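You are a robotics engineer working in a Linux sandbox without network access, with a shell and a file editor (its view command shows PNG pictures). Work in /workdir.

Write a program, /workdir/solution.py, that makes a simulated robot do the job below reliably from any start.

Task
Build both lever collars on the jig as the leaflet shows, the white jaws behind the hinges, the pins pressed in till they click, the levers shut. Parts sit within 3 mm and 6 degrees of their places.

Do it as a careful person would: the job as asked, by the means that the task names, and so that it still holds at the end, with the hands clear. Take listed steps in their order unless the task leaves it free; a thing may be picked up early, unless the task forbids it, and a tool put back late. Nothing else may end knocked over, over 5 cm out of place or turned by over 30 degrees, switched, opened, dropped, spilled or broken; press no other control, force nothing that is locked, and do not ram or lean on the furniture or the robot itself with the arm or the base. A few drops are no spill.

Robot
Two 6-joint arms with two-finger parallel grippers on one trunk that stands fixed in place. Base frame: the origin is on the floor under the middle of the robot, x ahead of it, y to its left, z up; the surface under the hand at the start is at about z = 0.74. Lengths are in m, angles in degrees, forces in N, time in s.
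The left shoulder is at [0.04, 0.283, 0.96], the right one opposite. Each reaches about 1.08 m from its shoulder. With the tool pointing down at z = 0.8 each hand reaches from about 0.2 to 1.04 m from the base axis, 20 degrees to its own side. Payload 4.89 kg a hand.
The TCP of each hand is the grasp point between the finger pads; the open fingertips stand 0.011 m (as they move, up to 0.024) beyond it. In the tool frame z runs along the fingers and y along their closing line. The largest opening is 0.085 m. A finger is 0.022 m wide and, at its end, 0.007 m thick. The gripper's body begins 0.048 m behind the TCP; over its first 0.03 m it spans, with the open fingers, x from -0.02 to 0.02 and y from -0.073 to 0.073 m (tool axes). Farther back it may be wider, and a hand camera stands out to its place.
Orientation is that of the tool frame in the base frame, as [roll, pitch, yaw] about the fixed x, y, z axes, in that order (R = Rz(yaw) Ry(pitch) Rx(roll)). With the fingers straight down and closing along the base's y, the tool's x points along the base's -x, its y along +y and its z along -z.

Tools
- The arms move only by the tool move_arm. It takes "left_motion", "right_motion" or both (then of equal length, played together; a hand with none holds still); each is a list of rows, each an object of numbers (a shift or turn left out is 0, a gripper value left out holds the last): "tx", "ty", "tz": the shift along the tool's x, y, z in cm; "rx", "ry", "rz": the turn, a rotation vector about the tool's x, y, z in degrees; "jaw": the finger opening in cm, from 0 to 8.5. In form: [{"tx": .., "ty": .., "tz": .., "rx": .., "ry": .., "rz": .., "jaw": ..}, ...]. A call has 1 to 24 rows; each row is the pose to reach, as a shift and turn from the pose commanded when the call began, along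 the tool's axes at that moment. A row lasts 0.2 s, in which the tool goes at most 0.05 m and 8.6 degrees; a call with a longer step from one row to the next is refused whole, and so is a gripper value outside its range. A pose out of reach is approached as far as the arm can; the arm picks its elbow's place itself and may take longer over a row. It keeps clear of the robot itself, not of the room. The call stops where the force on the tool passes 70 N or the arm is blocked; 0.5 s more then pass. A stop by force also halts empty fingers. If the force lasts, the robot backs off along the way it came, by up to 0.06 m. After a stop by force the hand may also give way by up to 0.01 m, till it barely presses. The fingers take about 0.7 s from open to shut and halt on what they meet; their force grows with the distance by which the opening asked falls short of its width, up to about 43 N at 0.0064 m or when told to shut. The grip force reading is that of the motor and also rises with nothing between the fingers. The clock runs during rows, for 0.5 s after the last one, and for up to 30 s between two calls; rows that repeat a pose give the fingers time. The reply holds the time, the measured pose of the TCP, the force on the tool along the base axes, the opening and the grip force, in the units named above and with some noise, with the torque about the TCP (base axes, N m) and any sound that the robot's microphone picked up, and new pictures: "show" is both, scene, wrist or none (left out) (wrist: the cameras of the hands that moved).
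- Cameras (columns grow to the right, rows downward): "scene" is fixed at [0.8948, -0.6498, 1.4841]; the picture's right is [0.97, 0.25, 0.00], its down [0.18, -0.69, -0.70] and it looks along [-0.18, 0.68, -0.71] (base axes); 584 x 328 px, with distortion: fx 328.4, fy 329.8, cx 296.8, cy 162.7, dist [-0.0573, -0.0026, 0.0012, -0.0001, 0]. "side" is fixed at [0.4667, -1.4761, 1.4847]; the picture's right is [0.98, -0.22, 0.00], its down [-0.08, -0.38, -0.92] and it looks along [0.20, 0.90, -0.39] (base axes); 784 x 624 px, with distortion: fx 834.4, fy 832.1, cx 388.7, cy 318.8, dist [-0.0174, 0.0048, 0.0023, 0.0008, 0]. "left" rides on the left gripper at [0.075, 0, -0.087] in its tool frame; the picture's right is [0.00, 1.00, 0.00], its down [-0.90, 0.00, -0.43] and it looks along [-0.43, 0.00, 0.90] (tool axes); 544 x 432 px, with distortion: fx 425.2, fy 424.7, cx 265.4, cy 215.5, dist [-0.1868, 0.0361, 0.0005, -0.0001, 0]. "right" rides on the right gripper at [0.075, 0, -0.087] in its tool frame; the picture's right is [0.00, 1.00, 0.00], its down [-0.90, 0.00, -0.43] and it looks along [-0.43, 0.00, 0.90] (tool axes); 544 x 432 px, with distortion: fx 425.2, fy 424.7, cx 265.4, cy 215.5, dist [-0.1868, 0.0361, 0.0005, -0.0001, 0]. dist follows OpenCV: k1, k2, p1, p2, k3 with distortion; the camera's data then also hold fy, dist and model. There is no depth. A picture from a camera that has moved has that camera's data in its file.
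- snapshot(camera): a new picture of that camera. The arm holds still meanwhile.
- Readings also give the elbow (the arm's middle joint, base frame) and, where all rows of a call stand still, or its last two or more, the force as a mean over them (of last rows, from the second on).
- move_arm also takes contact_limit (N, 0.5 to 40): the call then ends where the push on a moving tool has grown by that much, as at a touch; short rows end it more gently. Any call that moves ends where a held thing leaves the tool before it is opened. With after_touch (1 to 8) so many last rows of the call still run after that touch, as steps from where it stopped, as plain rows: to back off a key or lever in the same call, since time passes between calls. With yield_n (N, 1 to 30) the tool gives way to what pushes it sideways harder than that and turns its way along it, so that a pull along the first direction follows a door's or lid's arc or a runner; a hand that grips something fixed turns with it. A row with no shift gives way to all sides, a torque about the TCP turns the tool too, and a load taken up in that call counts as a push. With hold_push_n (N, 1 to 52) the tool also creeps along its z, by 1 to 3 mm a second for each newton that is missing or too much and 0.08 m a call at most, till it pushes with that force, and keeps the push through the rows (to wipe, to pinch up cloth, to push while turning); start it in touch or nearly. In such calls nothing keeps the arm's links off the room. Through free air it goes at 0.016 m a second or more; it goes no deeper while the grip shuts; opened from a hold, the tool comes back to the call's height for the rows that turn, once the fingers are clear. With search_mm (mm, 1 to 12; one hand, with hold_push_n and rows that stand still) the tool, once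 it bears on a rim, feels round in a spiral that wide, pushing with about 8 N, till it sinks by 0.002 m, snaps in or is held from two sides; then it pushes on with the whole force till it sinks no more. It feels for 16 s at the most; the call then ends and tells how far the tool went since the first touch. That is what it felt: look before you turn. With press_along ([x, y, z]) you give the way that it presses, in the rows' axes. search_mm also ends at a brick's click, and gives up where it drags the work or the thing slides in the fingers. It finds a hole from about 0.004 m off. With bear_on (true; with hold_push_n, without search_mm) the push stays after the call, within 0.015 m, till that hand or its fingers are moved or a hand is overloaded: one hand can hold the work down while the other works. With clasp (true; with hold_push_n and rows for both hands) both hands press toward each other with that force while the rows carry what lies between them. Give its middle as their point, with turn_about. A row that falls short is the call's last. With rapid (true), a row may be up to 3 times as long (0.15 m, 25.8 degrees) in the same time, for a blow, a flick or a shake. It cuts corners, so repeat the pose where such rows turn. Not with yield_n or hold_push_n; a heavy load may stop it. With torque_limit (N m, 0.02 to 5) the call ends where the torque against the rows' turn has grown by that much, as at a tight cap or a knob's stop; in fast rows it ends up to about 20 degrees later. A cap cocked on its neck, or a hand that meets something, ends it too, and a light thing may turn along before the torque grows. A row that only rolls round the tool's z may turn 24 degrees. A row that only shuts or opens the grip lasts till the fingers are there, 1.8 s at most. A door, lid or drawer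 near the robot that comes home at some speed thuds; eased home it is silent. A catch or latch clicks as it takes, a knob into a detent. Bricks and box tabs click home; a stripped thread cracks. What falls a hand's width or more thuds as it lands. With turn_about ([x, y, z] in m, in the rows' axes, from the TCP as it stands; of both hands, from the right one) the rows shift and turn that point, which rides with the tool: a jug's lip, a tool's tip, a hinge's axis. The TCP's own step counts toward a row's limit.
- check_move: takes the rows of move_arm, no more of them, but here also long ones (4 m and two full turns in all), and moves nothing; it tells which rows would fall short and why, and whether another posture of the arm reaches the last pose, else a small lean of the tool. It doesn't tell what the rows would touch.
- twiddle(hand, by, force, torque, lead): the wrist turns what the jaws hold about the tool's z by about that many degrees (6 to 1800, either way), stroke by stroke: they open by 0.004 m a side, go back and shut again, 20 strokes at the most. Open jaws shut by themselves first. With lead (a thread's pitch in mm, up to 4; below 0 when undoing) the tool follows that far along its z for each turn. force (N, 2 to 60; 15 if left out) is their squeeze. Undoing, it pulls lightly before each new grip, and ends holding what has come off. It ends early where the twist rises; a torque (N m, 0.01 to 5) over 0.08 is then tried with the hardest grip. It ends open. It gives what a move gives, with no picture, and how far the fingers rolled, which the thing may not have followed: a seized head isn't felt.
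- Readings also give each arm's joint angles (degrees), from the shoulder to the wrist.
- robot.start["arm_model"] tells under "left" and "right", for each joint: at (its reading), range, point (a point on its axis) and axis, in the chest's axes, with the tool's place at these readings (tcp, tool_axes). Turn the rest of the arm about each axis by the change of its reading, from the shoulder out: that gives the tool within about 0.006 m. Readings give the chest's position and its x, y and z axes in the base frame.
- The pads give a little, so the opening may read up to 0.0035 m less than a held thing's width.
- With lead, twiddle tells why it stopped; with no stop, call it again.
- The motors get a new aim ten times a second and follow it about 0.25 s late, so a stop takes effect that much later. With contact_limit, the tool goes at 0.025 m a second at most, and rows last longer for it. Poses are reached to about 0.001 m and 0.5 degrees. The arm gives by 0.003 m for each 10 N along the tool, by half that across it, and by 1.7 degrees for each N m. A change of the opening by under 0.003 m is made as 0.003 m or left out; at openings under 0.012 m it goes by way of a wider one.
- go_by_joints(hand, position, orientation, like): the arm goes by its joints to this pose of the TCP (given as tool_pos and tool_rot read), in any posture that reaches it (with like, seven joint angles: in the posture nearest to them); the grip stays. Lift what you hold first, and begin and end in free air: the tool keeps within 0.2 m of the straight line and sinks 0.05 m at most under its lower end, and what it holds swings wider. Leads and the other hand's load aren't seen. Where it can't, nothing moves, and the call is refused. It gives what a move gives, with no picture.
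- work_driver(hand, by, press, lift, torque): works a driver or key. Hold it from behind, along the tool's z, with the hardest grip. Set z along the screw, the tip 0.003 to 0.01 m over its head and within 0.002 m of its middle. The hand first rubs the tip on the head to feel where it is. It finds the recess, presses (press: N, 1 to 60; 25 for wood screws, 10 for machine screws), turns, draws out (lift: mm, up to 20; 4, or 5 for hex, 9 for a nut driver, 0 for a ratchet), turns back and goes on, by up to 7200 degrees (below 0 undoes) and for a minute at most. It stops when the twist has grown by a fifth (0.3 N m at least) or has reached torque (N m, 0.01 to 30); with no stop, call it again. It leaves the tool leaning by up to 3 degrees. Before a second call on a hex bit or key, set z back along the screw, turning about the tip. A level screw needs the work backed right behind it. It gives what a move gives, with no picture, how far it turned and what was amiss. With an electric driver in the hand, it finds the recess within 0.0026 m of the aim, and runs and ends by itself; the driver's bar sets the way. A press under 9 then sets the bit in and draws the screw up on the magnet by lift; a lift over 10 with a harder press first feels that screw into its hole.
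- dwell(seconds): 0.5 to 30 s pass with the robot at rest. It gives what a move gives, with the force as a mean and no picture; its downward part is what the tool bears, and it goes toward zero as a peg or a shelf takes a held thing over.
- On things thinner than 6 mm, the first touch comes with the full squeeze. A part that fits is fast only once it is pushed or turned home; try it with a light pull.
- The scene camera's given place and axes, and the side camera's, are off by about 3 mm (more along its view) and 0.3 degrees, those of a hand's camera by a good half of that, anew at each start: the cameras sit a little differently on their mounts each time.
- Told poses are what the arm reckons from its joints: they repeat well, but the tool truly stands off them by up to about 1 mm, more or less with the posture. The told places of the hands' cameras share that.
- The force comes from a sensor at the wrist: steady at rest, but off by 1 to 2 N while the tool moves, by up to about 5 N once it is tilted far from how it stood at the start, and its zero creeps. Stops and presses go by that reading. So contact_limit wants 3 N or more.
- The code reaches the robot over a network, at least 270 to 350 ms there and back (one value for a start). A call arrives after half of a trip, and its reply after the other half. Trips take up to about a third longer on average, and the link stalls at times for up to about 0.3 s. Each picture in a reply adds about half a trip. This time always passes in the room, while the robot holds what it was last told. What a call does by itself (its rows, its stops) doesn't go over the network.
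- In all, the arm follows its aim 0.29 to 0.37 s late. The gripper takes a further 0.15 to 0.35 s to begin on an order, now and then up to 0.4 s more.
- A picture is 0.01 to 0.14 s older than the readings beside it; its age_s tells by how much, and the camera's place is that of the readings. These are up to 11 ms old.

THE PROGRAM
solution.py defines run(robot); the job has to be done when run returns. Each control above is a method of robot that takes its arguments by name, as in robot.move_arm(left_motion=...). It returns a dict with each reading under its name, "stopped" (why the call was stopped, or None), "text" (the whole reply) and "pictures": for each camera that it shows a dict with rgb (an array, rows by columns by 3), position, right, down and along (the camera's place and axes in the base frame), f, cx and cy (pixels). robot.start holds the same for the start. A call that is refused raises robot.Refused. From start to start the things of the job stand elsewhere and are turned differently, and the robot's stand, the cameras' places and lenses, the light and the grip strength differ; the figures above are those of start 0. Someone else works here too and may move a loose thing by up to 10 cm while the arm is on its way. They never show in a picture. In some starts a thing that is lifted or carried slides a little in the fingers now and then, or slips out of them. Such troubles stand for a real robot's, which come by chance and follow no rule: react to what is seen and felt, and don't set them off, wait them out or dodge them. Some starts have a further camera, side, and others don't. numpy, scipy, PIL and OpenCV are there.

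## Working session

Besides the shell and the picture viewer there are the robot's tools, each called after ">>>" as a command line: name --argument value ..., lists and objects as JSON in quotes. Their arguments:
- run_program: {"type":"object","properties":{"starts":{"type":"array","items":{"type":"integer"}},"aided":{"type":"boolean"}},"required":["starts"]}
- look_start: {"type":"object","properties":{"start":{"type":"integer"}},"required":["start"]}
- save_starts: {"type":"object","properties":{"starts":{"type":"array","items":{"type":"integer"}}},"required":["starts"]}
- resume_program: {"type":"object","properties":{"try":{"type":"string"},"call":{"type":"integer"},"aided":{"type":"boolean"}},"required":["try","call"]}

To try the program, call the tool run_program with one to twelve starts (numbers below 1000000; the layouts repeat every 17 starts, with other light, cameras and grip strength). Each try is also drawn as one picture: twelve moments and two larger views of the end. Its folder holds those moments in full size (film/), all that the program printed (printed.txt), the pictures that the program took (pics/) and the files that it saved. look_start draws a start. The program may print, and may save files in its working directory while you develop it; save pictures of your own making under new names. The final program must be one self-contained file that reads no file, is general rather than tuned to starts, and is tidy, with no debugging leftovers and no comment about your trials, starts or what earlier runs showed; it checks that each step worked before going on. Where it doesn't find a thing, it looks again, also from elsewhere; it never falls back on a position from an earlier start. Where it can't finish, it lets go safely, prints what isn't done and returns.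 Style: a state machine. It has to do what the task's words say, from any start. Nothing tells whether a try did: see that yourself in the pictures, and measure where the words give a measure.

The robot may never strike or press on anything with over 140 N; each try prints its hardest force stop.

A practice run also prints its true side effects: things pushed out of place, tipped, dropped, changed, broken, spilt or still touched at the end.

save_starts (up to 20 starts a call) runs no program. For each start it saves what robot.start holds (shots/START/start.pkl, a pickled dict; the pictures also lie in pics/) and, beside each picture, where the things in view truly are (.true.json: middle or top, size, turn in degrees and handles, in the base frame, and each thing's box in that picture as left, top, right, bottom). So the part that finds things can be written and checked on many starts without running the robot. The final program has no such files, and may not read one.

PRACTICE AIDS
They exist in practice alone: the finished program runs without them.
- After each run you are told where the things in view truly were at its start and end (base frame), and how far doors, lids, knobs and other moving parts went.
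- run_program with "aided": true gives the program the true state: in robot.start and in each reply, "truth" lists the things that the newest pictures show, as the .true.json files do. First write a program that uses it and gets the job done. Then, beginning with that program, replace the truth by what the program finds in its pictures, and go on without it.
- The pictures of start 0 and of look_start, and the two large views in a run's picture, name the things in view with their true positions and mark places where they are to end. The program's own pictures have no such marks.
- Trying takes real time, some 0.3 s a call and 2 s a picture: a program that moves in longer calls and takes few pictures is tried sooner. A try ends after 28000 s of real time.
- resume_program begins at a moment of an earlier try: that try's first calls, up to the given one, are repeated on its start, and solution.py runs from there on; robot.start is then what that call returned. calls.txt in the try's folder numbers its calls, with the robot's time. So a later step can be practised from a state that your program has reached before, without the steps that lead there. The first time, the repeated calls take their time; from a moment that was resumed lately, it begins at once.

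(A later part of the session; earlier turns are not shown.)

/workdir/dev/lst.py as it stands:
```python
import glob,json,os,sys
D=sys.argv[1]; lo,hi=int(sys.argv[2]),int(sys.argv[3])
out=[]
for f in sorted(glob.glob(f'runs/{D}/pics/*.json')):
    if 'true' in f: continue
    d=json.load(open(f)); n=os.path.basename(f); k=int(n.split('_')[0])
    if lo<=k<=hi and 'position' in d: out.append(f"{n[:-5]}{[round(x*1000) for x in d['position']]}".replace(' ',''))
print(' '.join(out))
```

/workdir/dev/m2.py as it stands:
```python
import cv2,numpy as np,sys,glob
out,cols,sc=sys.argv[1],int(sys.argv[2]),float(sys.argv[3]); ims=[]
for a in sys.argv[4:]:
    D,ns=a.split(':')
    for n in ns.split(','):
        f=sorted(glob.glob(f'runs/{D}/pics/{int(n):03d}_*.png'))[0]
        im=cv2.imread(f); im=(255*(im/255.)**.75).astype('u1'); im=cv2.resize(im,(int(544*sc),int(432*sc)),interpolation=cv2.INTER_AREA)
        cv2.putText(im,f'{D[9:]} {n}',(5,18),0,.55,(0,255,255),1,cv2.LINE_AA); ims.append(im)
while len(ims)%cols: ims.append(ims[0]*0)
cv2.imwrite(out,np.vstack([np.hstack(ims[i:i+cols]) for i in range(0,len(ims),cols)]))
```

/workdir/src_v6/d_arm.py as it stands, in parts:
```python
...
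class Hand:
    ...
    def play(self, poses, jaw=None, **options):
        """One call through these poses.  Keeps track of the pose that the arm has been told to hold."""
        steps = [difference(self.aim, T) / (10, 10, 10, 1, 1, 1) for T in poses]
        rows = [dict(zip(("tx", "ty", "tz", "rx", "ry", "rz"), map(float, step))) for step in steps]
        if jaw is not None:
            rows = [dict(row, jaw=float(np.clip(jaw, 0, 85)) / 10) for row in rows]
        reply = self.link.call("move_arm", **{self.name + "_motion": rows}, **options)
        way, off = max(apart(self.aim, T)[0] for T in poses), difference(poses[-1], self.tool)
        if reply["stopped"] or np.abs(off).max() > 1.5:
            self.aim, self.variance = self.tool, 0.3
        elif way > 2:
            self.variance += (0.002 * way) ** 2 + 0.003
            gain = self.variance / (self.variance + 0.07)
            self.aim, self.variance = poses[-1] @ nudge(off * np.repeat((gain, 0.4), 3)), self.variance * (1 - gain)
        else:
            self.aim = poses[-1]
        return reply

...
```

>>> run_program --starts '[115,116,117,118,119,120,121,122,123,124,125,126]'

```text
start 115: the program ran to its end; ended at 947 s after 422 calls; force stops 0; side effects: none; picture: runs/024_start115/film.png
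truly, at the start (base frame, m): collar ring middle [0.691, 0.204, 0.77], turned 172.0 degrees; clamp jaw middle [0.729, -0.19, 0.767], turned 0.0 degrees; rubber pad middle [0.729, -0.24, 0.767], turned 0.0 degrees; rubber pad middle [0.729, -0.29, 0.767], turned 0.0 degrees; rubber pad middle [0.729, -0.34, 0.767], turned 0.0 degrees; cam lever middle [0.893, 0.17, 0.764], turned 149.0 degrees; collar ring middle [0.731, 0.358, 0.766], turned 50.0 degrees; clamp jaw middle [0.789, -0.29, 0.767], turned 0.0 degrees; rubber pad middle [0.789, -0.34, 0.767], turned 0.0 degrees; rubber pad middle [0.789, -0.19, 0.767], turned 0.0 degrees; rubber pad middle [0.789, -0.24, 0.767], turned 0.0 degrees; cam lever middle [0.913, 0.333, 0.753], turned 87.0 degrees; hinge pin middle [0.865, -0.22, 0.774], turned -90.0 degrees; hinge pin middle [0.865, -0.29, 0.774], turned -90.0 degrees
truly, at the end (base frame, m): collar ring middle [0.776, 0.045, 0.784], turned -180.0 degrees; clamp jaw middle [0.757, 0.045, 0.786], turned -179.0 degrees; rubber pad middle [0.785, 0.073, 0.786], turned 91.0 degrees; rubber pad middle [0.814, -0.069, 0.786], turned 0.0 degrees; rubber pad middle [0.785, -0.041, 0.786], turned 90.0 degrees; cam lever middle [0.753, 0.019, 0.784], turned -180.0 degrees; collar ring middle [0.777, -0.07, 0.784], turned -180.0 degrees; clamp jaw middle [0.756, -0.071, 0.786], turned -180.0 degrees; rubber pad middle [0.785, -0.099, 0.786], turned -90.0 degrees; rubber pad middle [0.813, 0.045, 0.786], turned 0.0 degrees; rubber pad middle [0.784, 0.016, 0.786], turned -90.0 degrees; cam lever middle [0.753, -0.095, 0.784], turned -179.0 degrees; hinge pin middle [0.738, 0.045, 0.789], turned 164.0 degrees; hinge pin middle [0.739, -0.07, 0.789], turned 161.0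 degrees; spray bottle trigger middle [0.312, -0.652, 0.985], turned to -0.0 degrees (shut 0.0, open 20.0); spray bottle middle [0.28, -0.67, 0.895], turned -150.0 degrees
truly, parts that move: spray bottle trigger turns from 0 (shut) to 20 (open) degrees: -0 at the start, -0 to -0 on the way, -0 at the end
step: ring 1
step: ring 2
step: jaw in ring 1
step: jaw in ring 2
step: pad 1 in ring 1
step: pad 2 in ring 1
step: pad 3 in ring 1
step: pad 1 in ring 2
step: pad 2 in ring 2
step: pad 3 in ring 2
step: lever of ring 1
step: lever of ring 2
step: lever of ring 2
step: lever of ring 2
step: pin of ring 1
step: pin of ring 2
step: shutting the lever of ring 1
step: shutting the lever of ring 2
both collars are built

start 116: the program ran to its end; ended at 997 s after 442 calls; force stops 0; side effects: none; picture: runs/024_start116/film.png
truly, at the start (base frame, m): collar ring middle [0.771, 0.078, 0.77], turned 87.0 degrees; clamp jaw middle [0.779, -0.29, 0.767], turned 0.0 degrees; rubber pad middle [0.779, -0.34, 0.767], turned 0.0 degrees; rubber pad middle [0.779, -0.39, 0.767], turned 0.0 degrees; rubber pad middle [0.779, -0.44, 0.767], turned 0.0 degrees; cam lever middle [0.916, 0.062, 0.764], turned -19.0 degrees; collar ring middle [0.946, 0.153, 0.77], turned 179.0 degrees; clamp jaw middle [0.839, -0.39, 0.767], turned 0.0 degrees; rubber pad middle [0.839, -0.44, 0.767], turned 0.0 degrees; rubber pad middle [0.839, -0.29, 0.767], turned 0.0 degrees; rubber pad middle [0.839, -0.34, 0.767], turned 0.0 degrees; cam lever middle [0.924, 0.264, 0.746], turned 179.0 degrees; hinge pin middle [0.915, -0.32, 0.774], turned -90.0 degrees; hinge pin middle [0.915, -0.39, 0.774], turned -90.0 degrees; spray bottle trigger middle [0.362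, -0.752, 0.985], turned to -0.0 degrees (shut 0.0, open 20.0); collar jig middle [0.827, -0.12, 0.762], turned -90.0 degrees
truly, at the end (base frame, m): collar ring middle [0.827, -0.055, 0.784], turned 180.0 degrees; clamp jaw middle [0.807, -0.056, 0.786], turned 180.0 degrees; rubber pad middle [0.835, -0.027, 0.786], turned 90.0 degrees; rubber pad middle [0.862, -0.17, 0.786], turned 0.0 degrees; rubber pad middle [0.834, -0.142, 0.786], turned 90.0 degrees; cam lever middle [0.803, -0.08, 0.784], turned 180.0 degrees; collar ring middle [0.826, -0.17, 0.784], turned 180.0 degrees; clamp jaw middle [0.807, -0.17, 0.786], turned 180.0 degrees; rubber pad middle [0.835, -0.199, 0.786], turned -90.0 degrees; rubber pad middle [0.863, -0.055, 0.786], turned 0.0 degrees; rubber pad middle [0.835, -0.084, 0.786], turned -90.0 degrees; cam lever middle [0.803, -0.196, 0.784], turned -180.0 degrees; hinge pin middle [0.789, -0.055, 0.789], turned 164.0 degrees; hinge pin middle [0.788, -0.17, 0.789], turned 165.0 degrees; spray bottle trigger middle [0.362, -0.752, 0.985], turned to -0.0 degrees (shut 0.0, open 20.0)
truly, parts that move: spray bottle trigger turns from 0 (shut) to 20 (open) degrees: -0 at the start, -0 to -0 on the way, -0 at the end
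step: ring 1
step: ring 2
step: jaw in ring 1
step: jaw in ring 2
step: pad 1 in ring 1
step: pad 2 in ring 1
step: pad 3 in ring 1
step: pad 1 in ring 2
step: pad 2 in ring 2
step: pad 3 in ring 2
step: lever of ring 1
step: lever of ring 1
step: lever of ring 2
step: lever of ring 2
step: lever of ring 2
step: pin of ring 1
step: pin of ring 2
step: shutting the lever of ring 1
step: shutting the lever of ring 2
both collars are built

start 117: the program ran to its end; ended at 972 s after 424 calls; force stops 0; side effects: none; picture: runs/024_start117/film.png
truly, at the start (base frame, m): collar ring middle [0.688, 0.132, 0.77], turned -53.0 degrees; clamp jaw middle [0.729, -0.24, 0.767], turned 0.0 degrees; rubber pad middle [0.729, -0.29, 0.767], turned 0.0 degrees; rubber pad middle [0.729, -0.34, 0.767], turned 0.0 degrees; rubber pad middle [0.729, -0.39, 0.767], turned 0.0 degrees; cam lever middle [0.871, 0.122, 0.764], turned 75.0 degrees; collar ring middle [0.87, 0.325, 0.765], turned 76.0 degrees; clamp jaw middle [0.789, -0.34, 0.767], turned 0.0 degrees; rubber pad middle [0.789, -0.39, 0.767], turned 0.0 degrees; rubber pad middle [0.789, -0.24, 0.767], turned 0.0 degrees; rubber pad middle [0.789, -0.29, 0.767], turned 0.0 degrees; cam lever middle [0.868, 0.21, 0.764], turned 55.0 degrees; hinge pin middle [0.877, -0.251, 0.757], turned 88.0 degrees; hinge pin middle [0.865, -0.34, 0.774], turned -90.0 degrees; collar jig middle [0.777, -0.07, 0.762], turned -90.0 degrees; collar board middle [0.815, -0.07, 0.761], turned -90.0 degrees
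truly, at the end (base frame, m): collar ring middle [0.776, -0.005, 0.784], turned -179.0 degrees; clamp jaw middle [0.756, -0.006, 0.786], turned -179.0 degrees; rubber pad middle [0.784, 0.023, 0.786], turned 91.0 degrees; rubber pad middle [0.813, -0.12, 0.786], turned 1.0 degrees; rubber pad middle [0.784, -0.092, 0.786], turned 91.0 degrees; cam lever middle [0.752, -0.03, 0.784], turned -179.0 degrees; collar ring middle [0.776, -0.12, 0.784], turned -179.0 degrees; clamp jaw middle [0.756, -0.121, 0.786], turned -179.0 degrees; rubber pad middle [0.784, -0.149, 0.786], turned -89.0 degrees; rubber pad middle [0.813, -0.005, 0.786], turned 1.0 degrees; rubber pad middle [0.785, -0.034, 0.786], turned -90.0 degrees; cam lever middle [0.752, -0.146, 0.784], turned -180.0 degrees; hinge pin middle [0.738, -0.121, 0.789], turned -161.0 degrees; hinge pin middle [0.738, -0.006, 0.789], turned -119.0 degrees; spray bottle trigger middle [0.312, -0.702, 0.985], turned to -0.0 degrees (shut 0.0, open 20.0)
truly, parts that move: spray bottle trigger turns from 0 (shut) to 20 (open) degrees: -0 at the start, -0 to -0 on the way, -0 at the end
step: ring 1
step: ring 2
step: jaw in ring 1
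step: jaw in ring 2
step: pad 1 in ring 1
step: pad 2 in ring 1
step: pad 3 in ring 1
step: pad 1 in ring 2
step: pad 2 in ring 2
step: pad 3 in ring 2
step: lever of ring 1
step: lever of ring 2
step: pin of ring 1
step: pin of ring 2
step: pin of ring 2
step: shutting the lever of ring 1
step: shutting the lever of ring 2
both collars are built

start 118: the program ran to its end; ended at 1130 s after 478 calls; force stops 0; side effects: none; picture: runs/024_start118/film.png
truly, at the start (base frame, m): collar ring middle [0.647, 0.17, 0.77], turned 180.0 degrees; clamp jaw middle [0.629, -0.19, 0.767], turned 0.0 degrees; rubber pad middle [0.629, -0.24, 0.767], turned 0.0 degrees; rubber pad middle [0.629, -0.29, 0.767], turned 0.0 degrees; rubber pad middle [0.629, -0.34, 0.767], turned 0.0 degrees; cam lever middle [0.79, 0.149, 0.764], turned 14.0 degrees; collar ring middle [0.647, 0.353, 0.768], turned -63.0 degrees; clamp jaw middle [0.689, -0.29, 0.767], turned 0.0 degrees; rubber pad middle [0.689, -0.34, 0.767], turned 0.0 degrees; rubber pad middle [0.689, -0.19, 0.767], turned 0.0 degrees; rubber pad middle [0.689, -0.24, 0.767], turned 0.0 degrees; cam lever middle [0.779, 0.244, 0.764], turned 83.0 degrees; hinge pin middle [0.768, -0.207, 0.757], turned 87.0 degrees; hinge pin middle [0.778, -0.28, 0.757], turned -155.0 degrees; collar jig middle [0.677, -0.02, 0.762], turned -90.0 degrees; collar board middle [0.715, -0.02, 0.761], turned -90.0 degrees
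truly, at the end (base frame, m): collar ring middle [0.676, 0.045, 0.784], turned -179.0 degrees; clamp jaw middle [0.656, 0.045, 0.786], turned -179.0 degrees; rubber pad middle [0.684, 0.073, 0.786], turned 90.0 degrees; rubber pad middle [0.713, -0.071, 0.786], turned 0.0 degrees; rubber pad middle [0.684, -0.042, 0.786], turned 89.0 degrees; cam lever middle [0.653, 0.019, 0.784], turned -179.0 degrees; collar ring middle [0.676, -0.07, 0.784], turned 180.0 degrees; clamp jaw middle [0.656, -0.07, 0.786], turned 179.0 degrees; rubber pad middle [0.684, -0.099, 0.786], turned -91.0 degrees; rubber pad middle [0.713, 0.045, 0.786], turned 1.0 degrees; rubber pad middle [0.685, 0.016, 0.786], turned -89.0 degrees; cam lever middle [0.652, -0.095, 0.784], turned 180.0 degrees; hinge pin middle [0.638, -0.069, 0.789], turned -161.0 degrees; hinge pin middle [0.638, 0.044, 0.789], turned 153.0 degrees
truly, parts that move: spray bottle trigger turns from 0 (shut) to 20 (open) degrees: -0 at the start, -0 to -0 on the way, -0 at the end
step: ring 1
trouble: the ring has left the fingers
trouble: stopped in row 1 (left hand): the held thing left the tool; the commanded pose is now the measured one
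step: ring 1
step: ring 2
step: jaw in ring 1
step: jaw in ring 2
step: pad 1 in ring 1
step: pad 2 in ring 1
step: pad 3 in ring 1
step: pad 1 in ring 2
step: pad 2 in ring 2
step: pad 3 in ring 2
step: lever of ring 1
step: lever of ring 2
trouble: the lever has left the fingers
step: lever of ring 2
step: pin of ring 1
step: pin of ring 2
step: pin of ring 2
step: shutting the lever of ring 1
step: shutting the lever of ring 2
both collars are built

start 119: the program ran to its end; ended at 965 s after 411 calls; force stops 0; side effects: none; picture: runs/024_start119/film.png
truly, at the start (base frame, m): collar ring middle [0.796, 0.17, 0.77], turned 180.0 degrees; clamp jaw middle [0.779, -0.19, 0.767], turned 0.0 degrees; rubber pad middle [0.779, -0.24, 0.767], turned 0.0 degrees; rubber pad middle [0.779, -0.29, 0.767], turned 0.0 degrees; rubber pad middle [0.779, -0.34, 0.767], turned 0.0 degrees; cam lever middle [0.909, 0.179, 0.764], turned 72.0 degrees; collar ring middle [0.745, 0.314, 0.77], turned 128.0 degrees; clamp jaw middle [0.839, -0.29, 0.767], turned 0.0 degrees; rubber pad middle [0.839, -0.34, 0.767], turned 0.0 degrees; rubber pad middle [0.839, -0.19, 0.767], turned 0.0 degrees; rubber pad middle [0.839, -0.24, 0.767], turned 0.0 degrees; cam lever middle [0.935, 0.26, 0.764], turned -180.0 degrees; hinge pin middle [0.915, -0.22, 0.774], turned -90.0 degrees; hinge pin middle [0.915, -0.29, 0.774], turned -90.0 degrees; spray bottle trigger middle [0.362, -0.652, 0.985], turned to -0.0 degrees (shut 0.0, open 20.0); collar jig middle [0.827, -0.02, 0.762], turned -90.0 degrees
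truly, at the end (base frame, m): collar ring middle [0.827, 0.045, 0.784], turned -180.0 degrees; clamp jaw middle [0.807, 0.045, 0.786], turned 180.0 degrees; rubber pad middle [0.836, 0.074, 0.786], turned 90.0 degrees; rubber pad middle [0.864, -0.071, 0.786], turned 0.0 degrees; rubber pad middle [0.835, -0.042, 0.786], turned 90.0 degrees; cam lever middle [0.803, 0.02, 0.784], turned -180.0 degrees; collar ring middle [0.827, -0.07, 0.784], turned -180.0 degrees; clamp jaw middle [0.809, -0.07, 0.786], turned -179.0 degrees; rubber pad middle [0.835, -0.099, 0.786], turned -90.0 degrees; rubber pad middle [0.864, 0.045, 0.786], turned 0.0 degrees; rubber pad middle [0.836, 0.017, 0.786], turned -90.0 degrees; cam lever middle [0.803, -0.095, 0.784], turned 180.0 degrees; hinge pin middle [0.789, 0.045, 0.789], turned -105.0 degrees; hinge pin middle [0.789, -0.07, 0.789], turned 165.0 degrees; spray bottle trigger middle [0.362, -0.652, 0.985], turned to -0.0 degrees (shut 0.0, open 20.0); spray bottle middle [0.33, -0.67, 0.895], turned -150.0 degrees
truly, parts that move: spray bottle trigger turns from 0 (shut) to 20 (open) degrees: -0 at the start, -0 to -0 on the way, -0 at the end
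step: ring 1
step: ring 2
step: jaw in ring 1
step: jaw in ring 2
step: pad 1 in ring 1
step: pad 2 in ring 1
step: pad 3 in ring 1
step: pad 1 in ring 2
step: pad 2 in ring 2
step: pad 3 in ring 2
step: lever of ring 1
step: lever of ring 2
step: lever of ring 2
trouble: the ring is not where it was
step: ring 2
step: lever of ring 2
step: pin of ring 1
step: pin of ring 2
step: shutting the lever of ring 1
step: shutting the lever of ring 2
both collars are built

start 120: the program ran to its end; ended at 880 s after 388 calls; force stops 0; side effects: none; picture: runs/024_start120/film.png
truly, at the start (base frame, m): collar ring middle [0.711, 0.203, 0.77], turned -103.0 degrees; clamp jaw middle [0.729, -0.19, 0.767], turned 0.0 degrees; rubber pad middle [0.729, -0.24, 0.767], turned 0.0 degrees; rubber pad middle [0.729, -0.29, 0.767], turned 0.0 degrees; rubber pad middle [0.729, -0.34, 0.767], turned 0.0 degrees; cam lever middle [0.885, 0.16, 0.764], turned 180.0 degrees; collar ring middle [0.698, 0.328, 0.77], turned -140.0 degrees; clamp jaw middle [0.789, -0.29, 0.767], turned 0.0 degrees; rubber pad middle [0.789, -0.34, 0.767], turned 0.0 degrees; rubber pad middle [0.789, -0.19, 0.767], turned 0.0 degrees; rubber pad middle [0.789, -0.24, 0.767], turned 0.0 degrees; cam lever middle [0.866, 0.352, 0.76], turned -42.0 degrees; hinge pin middle [0.865, -0.22, 0.774], turned -90.0 degrees; hinge pin middle [0.865, -0.29, 0.774], turned -90.0 degrees; collar jig middle [0.777, -0.02, 0.762], turned -90.0 degrees; collar board middle [0.815, -0.02, 0.761], turned -90.0 degrees
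truly, at the end (base frame, m): collar ring middle [0.777, 0.044, 0.784], turned -179.0 degrees; clamp jaw middle [0.757, 0.044, 0.786], turned -179.0 degrees; rubber pad middle [0.785, 0.073, 0.786], turned 90.0 degrees; rubber pad middle [0.813, -0.07, 0.786], turned 0.0 degrees; rubber pad middle [0.784, -0.041, 0.786], turned 90.0 degrees; cam lever middle [0.753, 0.019, 0.784], turned -179.0 degrees; collar ring middle [0.776, -0.07, 0.784], turned -180.0 degrees; clamp jaw middle [0.756, -0.07, 0.786], turned -180.0 degrees; rubber pad middle [0.784, -0.099, 0.786], turned -90.0 degrees; rubber pad middle [0.814, 0.045, 0.786], turned 1.0 degrees; rubber pad middle [0.786, 0.016, 0.786], turned -90.0 degrees; cam lever middle [0.753, -0.095, 0.784], turned -180.0 degrees; hinge pin middle [0.739, 0.044, 0.789], turned 165.0 degrees; hinge pin middle [0.738, -0.07, 0.789], turned 165.0 degrees
step: ring 1
step: ring 2
step: jaw in ring 1
step: jaw in ring 2
step: pad 1 in ring 1
step: pad 2 in ring 1
step: pad 3 in ring 1
step: pad 1 in ring 2
step: pad 2 in ring 2
step: pad 3 in ring 2
step: lever of ring 1
step: lever of ring 2
step: pin of ring 1
step: pin of ring 2
step: shutting the lever of ring 1
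step: shutting the lever of ring 2
both collars are built

start 121: the program ran to its end; ended at 1074 s after 458 calls; force stops 0; side effects: none; picture: runs/024_start121/film.png
truly, at the start (base frame, m): collar ring middle [0.661, 0.16, 0.77], turned 14.0 degrees; clamp jaw middle [0.629, -0.24, 0.767], turned 0.0 degrees; rubber pad middle [0.629, -0.29, 0.767], turned 0.0 degrees; rubber pad middle [0.629, -0.34, 0.767], turned 0.0 degrees; rubber pad middle [0.629, -0.39, 0.767], turned 0.0 degrees; cam lever middle [0.785, 0.105, 0.764], turned -64.0 degrees; collar ring middle [0.598, 0.282, 0.77], turned 85.0 degrees; clamp jaw middle [0.689, -0.34, 0.767], turned 0.0 degrees; rubber pad middle [0.689, -0.39, 0.767], turned 0.0 degrees; rubber pad middle [0.689, -0.24, 0.767], turned 0.0 degrees; rubber pad middle [0.689, -0.29, 0.767], turned 0.0 degrees; cam lever middle [0.77, 0.255, 0.764], turned 143.0 degrees; hinge pin middle [0.765, -0.27, 0.774], turned -90.0 degrees; hinge pin middle [0.765, -0.34, 0.774], turned -90.0 degrees; collar jig middle [0.677, -0.07, 0.762], turned -90.0 degrees; collar board middle [0.715, -0.07, 0.761], turned -90.0 degrees
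truly, at the end (base frame, m): collar ring middle [0.677, -0.005, 0.784], turned 180.0 degrees; clamp jaw middle [0.657, -0.005, 0.786], turned 180.0 degrees; rubber pad middle [0.685, 0.023, 0.786], turned 90.0 degrees; rubber pad middle [0.713, -0.12, 0.786], turned 1.0 degrees; rubber pad middle [0.685, -0.092, 0.786], turned 90.0 degrees; cam lever middle [0.652, -0.03, 0.784], turned 177.0 degrees; collar ring middle [0.676, -0.12, 0.784], turned -180.0 degrees; clamp jaw middle [0.656, -0.12, 0.786], turned -180.0 degrees; rubber pad middle [0.685, -0.149, 0.786], turned -90.0 degrees; rubber pad middle [0.714, -0.006, 0.786], turned 0.0 degrees; rubber pad middle [0.685, -0.034, 0.786], turned -90.0 degrees; cam lever middle [0.653, -0.145, 0.784], turned -180.0 degrees; hinge pin middle [0.639, -0.005, 0.789], turned 165.0 degrees; hinge pin middle [0.638, -0.12, 0.789], turned 163.0 degrees; collar jig middle [0.677, -0.07, 0.762], turned -90.0 degrees; collar board middle [0.715, -0.07, 0.761], turned -90.0 degrees
step: ring 1
step: ring 2
step: jaw in ring 1
step: jaw in ring 2
step: pad 1 in ring 1
step: pad 2 in ring 1
step: pad 3 in ring 1
step: pad 1 in ring 2
step: pad 2 in ring 2
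step: pad 3 in ring 2
trouble: the pad has left the fingers
step: pad 3 in ring 2
step: pad 3 in ring 2
step: lever of ring 1
step: lever of ring 2
step: pin of ring 1
step: pin of ring 2
step: shutting the lever of ring 1
step: shutting the lever of ring 2
amiss: ring 1
step: ring 1
both collars are built

start 122: the program ran to its end; ended at 964 s after 417 calls; force stops 0; side effects: none; picture: runs/024_start122/film.png
truly, at the start (base frame, m): collar ring middle [0.747, 0.12, 0.77], turned 180.0 degrees; clamp jaw middle [0.729, -0.24, 0.767], turned 0.0 degrees; rubber pad middle [0.729, -0.29, 0.767], turned 0.0 degrees; rubber pad middle [0.729, -0.34, 0.767], turned 0.0 degrees; rubber pad middle [0.729, -0.39, 0.767], turned 0.0 degrees; cam lever middle [0.885, 0.11, 0.764], turned 180.0 degrees; collar ring middle [0.7, 0.282, 0.77], turned -47.0 degrees; clamp jaw middle [0.789, -0.34, 0.767], turned 0.0 degrees; rubber pad middle [0.789, -0.39, 0.767], turned 0.0 degrees; rubber pad middle [0.789, -0.24, 0.767], turned 0.0 degrees; rubber pad middle [0.789, -0.29, 0.767], turned 0.0 degrees; cam lever middle [0.885, 0.232, 0.764], turned 11.0 degrees; hinge pin middle [0.865, -0.27, 0.774], turned -90.0 degrees; hinge pin middle [0.865, -0.34, 0.774], turned -90.0 degrees; collar jig middle [0.777, -0.07, 0.762], turned -90.0 degrees
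truly, at the end (base frame, m): collar ring middle [0.777, -0.005, 0.784], turned 179.0 degrees; clamp jaw middle [0.758, -0.004, 0.786], turned 179.0 degrees; rubber pad middle [0.786, 0.024, 0.786], turned 89.0 degrees; rubber pad middle [0.813, -0.12, 0.786], turned 0.0 degrees; rubber pad middle [0.784, -0.092, 0.786], turned 90.0 degrees; cam lever middle [0.752, -0.145, 0.784], turned -180.0 degrees; collar ring middle [0.776, -0.121, 0.784], turned 180.0 degrees; clamp jaw middle [0.757, -0.121, 0.787], turned 180.0 degrees; rubber pad middle [0.784, -0.149, 0.786], turned -90.0 degrees; rubber pad middle [0.814, -0.005, 0.786], turned -1.0 degrees; rubber pad middle [0.784, -0.033, 0.786], turned -90.0 degrees; cam lever middle [0.752, -0.029, 0.784], turned 179.0 degrees; hinge pin middle [0.739, -0.004, 0.789], turned -120.0 degrees; hinge pin middle [0.738, -0.121, 0.789], turned -120.0 degrees
step: ring 1
step: ring 2
step: jaw in ring 1
step: jaw in ring 2
step: pad 1 in ring 1
step: pad 2 in ring 1
step: pad 3 in ring 1
step: pad 1 in ring 2
step: pad 2 in ring 2
step: pad 3 in ring 2
step: lever of ring 1
step: lever of ring 2
step: lever of ring 2
trouble: the lever is not where it was
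step: lever of ring 2
step: pin of ring 1
step: pin of ring 2
step: shutting the lever of ring 1
step: shutting the lever of ring 2
both collars are built

start 123: the program ran to its end; ended at 988 s after 445 calls; force stops 0; side effects: none; picture: runs/024_start123/film.png
truly, at the start (base frame, m): collar ring middle [0.691, 0.144, 0.77], turned 123.0 degrees; clamp jaw middle [0.679, -0.24, 0.767], turned 0.0 degrees; rubber pad middle [0.679, -0.29, 0.767], turned 0.0 degrees; rubber pad middle [0.679, -0.34, 0.767], turned 0.0 degrees; rubber pad middle [0.679, -0.39, 0.767], turned 0.0 degrees; cam lever middle [0.811, 0.127, 0.764], turned 13.0 degrees; collar ring middle [0.694, 0.304, 0.767], turned 138.0 degrees; clamp jaw middle [0.739, -0.34, 0.767], turned 0.0 degrees; rubber pad middle [0.739, -0.39, 0.767], turned 0.0 degrees; rubber pad middle [0.739, -0.24, 0.767], turned 0.0 degrees; rubber pad middle [0.739, -0.29, 0.767], turned 0.0 degrees; cam lever middle [0.835, 0.277, 0.764], turned 155.0 degrees; hinge pin middle [0.818, -0.287, 0.757], turned -33.0 degrees; hinge pin middle [0.815, -0.34, 0.774], turned -90.0 degrees; collar jig middle [0.727, -0.07, 0.762], turned -90.0 degrees; collar board middle [0.765, -0.07, 0.761], turned -90.0 degrees
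truly, at the end (base frame, m): collar ring middle [0.727, -0.005, 0.784], turned 180.0 degrees; clamp jaw middle [0.707, -0.005, 0.786], turned 180.0 degrees; rubber pad middle [0.736, 0.023, 0.786], turned 90.0 degrees; rubber pad middle [0.763, -0.12, 0.786], turned 1.0 degrees; rubber pad middle [0.734, -0.092, 0.786], turned 91.0 degrees; cam lever middle [0.704, -0.03, 0.784], turned -180.0 degrees; collar ring middle [0.726, -0.12, 0.784], turned -179.0 degrees; clamp jaw middle [0.706, -0.121, 0.786], turned -180.0 degrees; rubber pad middle [0.735, -0.149, 0.786], turned -89.0 degrees; rubber pad middle [0.764, -0.005, 0.786], turned 0.0 degrees; rubber pad middle [0.735, -0.034, 0.786], turned -90.0 degrees; cam lever middle [0.703, -0.146, 0.784], turned -180.0 degrees; hinge pin middle [0.688, -0.121, 0.789], turned -161.0 degrees; hinge pin middle [0.689, -0.005, 0.789], turned 162.0 degrees; spray bottle trigger middle [0.262, -0.702, 0.985], turned to -0.0 degrees (shut 0.0, open 20.0); collar jig middle [0.727, -0.07, 0.762], turned -90.0 degrees
truly, parts that move: spray bottle trigger turns from 0 (shut) to 20 (open) degrees: -0 at the start, -0 to -0 on the way, -0 at the end
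step: ring 1
step: ring 2
step: jaw in ring 1
step: jaw in ring 2
step: pad 1 in ring 1
step: pad 2 in ring 1
step: pad 3 in ring 1
step: pad 1 in ring 2
step: pad 2 in ring 2
step: pad 3 in ring 2
step: lever of ring 1
step: lever of ring 2
step: pin of ring 1
step: pin of ring 2
step: shutting the lever of ring 1
step: shutting the lever of ring 2
amiss: ring 1
step: ring 1
both collars are built

start 124: the program ran to its end; ended at 953 s after 423 calls; force stops 0; side effects: none; picture: runs/024_start124/film.png
truly, at the start (base frame, m): collar ring middle [0.797, 0.17, 0.77], turned 180.0 degrees; clamp jaw middle [0.779, -0.19, 0.767], turned 0.0 degrees; rubber pad middle [0.779, -0.24, 0.767], turned 0.0 degrees; rubber pad middle [0.779, -0.29, 0.767], turned 0.0 degrees; rubber pad middle [0.779, -0.34, 0.767], turned 0.0 degrees; cam lever middle [0.935, 0.16, 0.764], turned 180.0 degrees; collar ring middle [0.795, 0.349, 0.768], turned 179.0 degrees; clamp jaw middle [0.839, -0.29, 0.767], turned 0.0 degrees; rubber pad middle [0.839, -0.34, 0.767], turned 0.0 degrees; rubber pad middle [0.839, -0.19, 0.767], turned 0.0 degrees; rubber pad middle [0.839, -0.24, 0.767], turned 0.0 degrees; cam lever middle [0.946, 0.277, 0.764], turned -26.0 degrees; hinge pin middle [0.915, -0.22, 0.774], turned -90.0 degrees; hinge pin middle [0.915, -0.29, 0.774], turned -90.0 degrees; spray bottle trigger middle [0.362, -0.652, 0.985], turned to -0.0 degrees (shut 0.0, open 20.0)
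truly, at the end (base frame, m): collar ring middle [0.826, 0.044, 0.784], turned -179.0 degrees; clamp jaw middle [0.806, 0.044, 0.786], turned -179.0 degrees; rubber pad middle [0.834, 0.073, 0.786], turned 91.0 degrees; rubber pad middle [0.864, -0.07, 0.786], turned 0.0 degrees; rubber pad middle [0.835, -0.042, 0.786], turned 90.0 degrees; cam lever middle [0.803, -0.096, 0.784], turned -180.0 degrees; collar ring middle [0.827, -0.07, 0.784], turned -180.0 degrees; clamp jaw middle [0.807, -0.071, 0.786], turned -180.0 degrees; rubber pad middle [0.836, -0.099, 0.786], turned -90.0 degrees; rubber pad middle [0.863, 0.046, 0.786], turned 1.0 degrees; rubber pad middle [0.836, 0.016, 0.786], turned -89.0 degrees; cam lever middle [0.803, 0.019, 0.784], turned -178.0 degrees; hinge pin middle [0.788, 0.044, 0.789], turned -104.0 degrees; hinge pin middle [0.789, -0.071, 0.789], turned -120.0 degrees; spray bottle trigger middle [0.362, -0.652, 0.985], turned to -0.0 degrees (shut 0.0, open 20.0); spray bottle middle [0.33, -0.67, 0.895], turned -150.0 degrees
truly, parts that move: spray bottle trigger turns from 0 (shut) to 20 (open) degrees: -0 at the start, -0 to -0 on the way, -0 at the end
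step: ring 1
step: ring 2
step: jaw in ring 1
step: jaw in ring 2
step: pad 1 in ring 1
step: pad 2 in ring 1
step: pad 3 in ring 1
step: pad 1 in ring 2
step: pad 2 in ring 2
step: pad 3 in ring 2
step: lever of ring 1
step: lever of ring 2
step: lever of ring 2
step: pin of ring 1
step: pin of ring 2
step: shutting the lever of ring 1
step: shutting the lever of ring 2
both collars are built

start 125: the program ran to its end; ended at 1237 s after 496 calls; force stops 0; side effects: none; picture: runs/024_start125/film.png
truly, at the start (base frame, m): collar ring middle [0.733, 0.22, 0.77], turned -2.0 degrees; clamp jaw middle [0.679, -0.19, 0.767], turned 0.0 degrees; rubber pad middle [0.679, -0.24, 0.767], turned 0.0 degrees; rubber pad middle [0.679, -0.29, 0.767], turned 0.0 degrees; rubber pad middle [0.679, -0.34, 0.767], turned 0.0 degrees; cam lever middle [0.835, 0.16, 0.764], turned 180.0 degrees; collar ring middle [0.673, 0.352, 0.767], turned 145.0 degrees; clamp jaw middle [0.739, -0.29, 0.767], turned 0.0 degrees; rubber pad middle [0.739, -0.34, 0.767], turned 0.0 degrees; rubber pad middle [0.739, -0.19, 0.767], turned 0.0 degrees; rubber pad middle [0.739, -0.24, 0.767], turned 0.0 degrees; cam lever middle [0.834, 0.234, 0.764], turned 92.0 degrees; hinge pin middle [0.815, -0.22, 0.774], turned -90.0 degrees; hinge pin middle [0.825, -0.279, 0.757], turned 6.0 degrees; collar jig middle [0.727, -0.02, 0.762], turned -90.0 degrees; collar board middle [0.765, -0.02, 0.761], turned -90.0 degrees
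truly, at the end (base frame, m): collar ring middle [0.727, 0.045, 0.784], turned 180.0 degrees; clamp jaw middle [0.707, 0.045, 0.786], turned 180.0 degrees; rubber pad middle [0.735, 0.016, 0.786], turned -90.0 degrees; rubber pad middle [0.735, 0.073, 0.787], turned 90.0 degrees; rubber pad middle [0.735, -0.098, 0.786], turned -90.0 degrees; cam lever middle [0.703, 0.02, 0.784], turned -180.0 degrees; collar ring middle [0.726, -0.07, 0.784], turned -180.0 degrees; clamp jaw middle [0.706, -0.07, 0.786], turned -180.0 degrees; rubber pad middle [0.764, -0.07, 0.786], turned 0.0 degrees; rubber pad middle [0.763, 0.045, 0.786], turned 0.0 degrees; rubber pad middle [0.735, -0.041, 0.786], turned 90.0 degrees; cam lever middle [0.703, -0.095, 0.784], turned -180.0 degrees; hinge pin middle [0.689, 0.045, 0.789], turned 165.0 degrees; hinge pin middle [0.688, -0.07, 0.789], turned -147.0 degrees
step: ring 1
step: ring 2
step: jaw in ring 1
step: jaw in ring 2
step: pad 1 in ring 1
step: pad 2 in ring 1
trouble: the pad has left the fingers
step: pad 2 in ring 1
step: pad 3 in ring 1
step: pad 1 in ring 2
step: pad 2 in ring 2
step: pad 3 in ring 2
trouble: the fingers missed the pad
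step: pad 3 in ring 2
trouble: the fingers missed the pad
step: pad 3 in ring 2
step: pad 3 in ring 2
step: lever of ring 1
step: lever of ring 2
step: pin of ring 1
step: pin of ring 2
step: shutting the lever of ring 1
step: shutting the lever of ring 2
both collars are built

start 126: the program ran to its end; ended at 1294 s after 588 calls; force stops 0; side effects: none; picture: runs/024_start126/film.png
truly, at the start (base frame, m): collar ring middle [0.747, 0.17, 0.77], turned 180.0 degrees; clamp jaw middle [0.729, -0.19, 0.767], turned 0.0 degrees; rubber pad middle [0.729, -0.24, 0.767], turned 0.0 degrees; rubber pad middle [0.729, -0.29, 0.767], turned 0.0 degrees; rubber pad middle [0.729, -0.34, 0.767], turned 0.0 degrees; cam lever middle [0.885, 0.16, 0.764], turned 180.0 degrees; collar ring middle [0.753, 0.299, 0.77], turned 3.0 degrees; clamp jaw middle [0.789, -0.29, 0.767], turned 0.0 degrees; rubber pad middle [0.789, -0.34, 0.767], turned 0.0 degrees; rubber pad middle [0.789, -0.19, 0.767], turned 0.0 degrees; rubber pad middle [0.789, -0.24, 0.767], turned 0.0 degrees; cam lever middle [0.879, 0.373, 0.75], turned -64.0 degrees; hinge pin middle [0.872, -0.239, 0.757], turned -79.0 degrees; hinge pin middle [0.865, -0.29, 0.774], turned -90.0 degrees; collar jig middle [0.777, -0.02, 0.762], turned -90.0 degrees
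truly, at the end (base frame, m): collar ring middle [0.776, 0.044, 0.784], turned -180.0 degrees; clamp jaw middle [0.756, 0.044, 0.786], turned -180.0 degrees; rubber pad middle [0.785, 0.073, 0.786], turned 90.0 degrees; rubber pad middle [0.813, -0.07, 0.786], turned 1.0 degrees; rubber pad middle [0.784, -0.042, 0.786], turned 91.0 degrees; cam lever middle [0.753, 0.019, 0.784], turned -179.0 degrees; collar ring middle [0.776, -0.07, 0.784], turned -179.0 degrees; clamp jaw middle [0.756, -0.07, 0.786], turned -179.0 degrees; rubber pad middle [0.785, -0.099, 0.786], turned -89.0 degrees; rubber pad middle [0.813, 0.045, 0.786], turned 0.0 degrees; rubber pad middle [0.785, 0.016, 0.786], turned -90.0 degrees; cam lever middle [0.752, -0.095, 0.784], turned -179.0 degrees; hinge pin middle [0.738, -0.071, 0.789], turned 139.0 degrees; hinge pin middle [0.738, 0.044, 0.789], turned 161.0 degrees; spray bottle middle [0.28, -0.67, 0.895], turned -150.0 degrees
step: ring 1
step: ring 2
step: jaw in ring 1
step: jaw in ring 2
step: pad 1 in ring 1
step: pad 2 in ring 1
step: pad 3 in ring 1
step: pad 1 in ring 2
step: pad 2 in ring 2
trouble: the pad has left the fingers
step: pad 2 in ring 2
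step: pad 3 in ring 2
step: lever of ring 1
step: lever of ring 2
step: lever of ring 2
step: lever of ring 2
trouble: the lever has left the fingers
step: lever of ring 2
step: pin of ring 1
step: pin of ring 2
step: pin of ring 2
trouble: the pin doesn't go in
step: ring 2
step: lever of ring 2
step: pin of ring 2
step: shutting the lever of ring 1
step: shutting the lever of ring 2
both collars are built
```

```bash
cd /workdir
python3 dev/lst.py 024_start125 265 400; echo; python3 dev/lst.py 024_start119 290 420
```

```text
268_right[661,74,945] 273_right[661,74,964] 285_right[741,-265,933] 293_right[763,4,946] 299_right[763,6,964] 309_right[679,-415,933] 318_right[660,-98,946] 323_right[660,-99,966] 336_right[656,-265,839] 346_right[718,-234,915] 348_right[824,-127,893] 351_right[824,-300,893] 354_right[655,-264,838] 364_right[717,-233,915] 366_right[824,-127,893] 369_right[824,-300,894] 372_right[655,-266,838] 381_right[843,-102,913] 387_right[843,-102,946] 389_right[768,-71,932] 398_right[660,-41,946]

293_right[758,-40,963] 306_left[950,191,921] 315_left[778,36,898] 320_left[780,60,891] 323_left[780,60,936] 326_left[899,312,907] 334_left[756,245,872] 340_left[755,245,902] 344_right[761,187,945] 352_right[776,-120,919] 357_right[794,-94,913] 360_right[794,-94,958] 364_right[693,95,1010] 366_right[797,-192,1010] 368_right[817,-135,980] 370_right[774,29,956] 372_right[746,-46,973] 374_right[725,-218,916] 376_right[837,-240,944] 389_right[709,46,957] 394_right[708,46,977] 404_right[850,-327,945] 416_right[768,4,956]
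```

```bash
cd /workdir; python3 dev/lst.py 024_start125 160 270; python3 dev/m2.py v/b3.png 5 0.65 024_start125:336,346,348,351,354,364,366,369,372,381 024_start119:352,357,360,364,368 && echo ok; sed -n 332,376p runs/024_start125/calls.txt | tr '\n' ';' | sed 's/ move_arm//g'
```

```text
161_right[707,-146,965] 172_right[738,-115,932] 181_right[765,120,945] 185_right[765,120,939] 191_right[764,120,966] 202_right[740,-314,931] 211_right[690,-256,1006] 214_right[792,-38,971] 218_right[856,-271,916] 221_right[616,-140,881] 224_right[718,-192,914] 226_right[824,-300,893] 229_right[824,-127,893] 233_right[681,-315,932] 241_right[661,17,946] 247_right[659,16,965] 258_right[679,-216,933] 268_right[661,74,945]
ok
332 871.0 s;333 874.2 s;334 877.4 s;335 879.0 s;336 880.2 s;337 881.6 s;338 884.9 s;339 886.0 s;340 887.6 s;341 889.2 s;342 891.2 s;343 896.3 s;344 897.5 s;345 899.6 s;346 902.0 s;347 904.2 s;348 906.0 s;349 907.7 s;350 909.5 s;351 910.7 s;352 911.9 s;353 913.5 s;354 916.5 s;355 918.1 s;356 919.7 s;357 921.9 s;358 925.7 s;359 926.9 s;360 929.5 s;361 930.7 s;362 932.3 s;363 934.9 s;364 936.9 s;365 938.9 s;366 942.7 s;367 943.9 s;368 947.1 s;369 948.3 s;370 950.4 s;371 952.8 s;372 955.2 s;373 956.8 s;374 958.4 s;375 961.8 s;376 963.5 s;
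```

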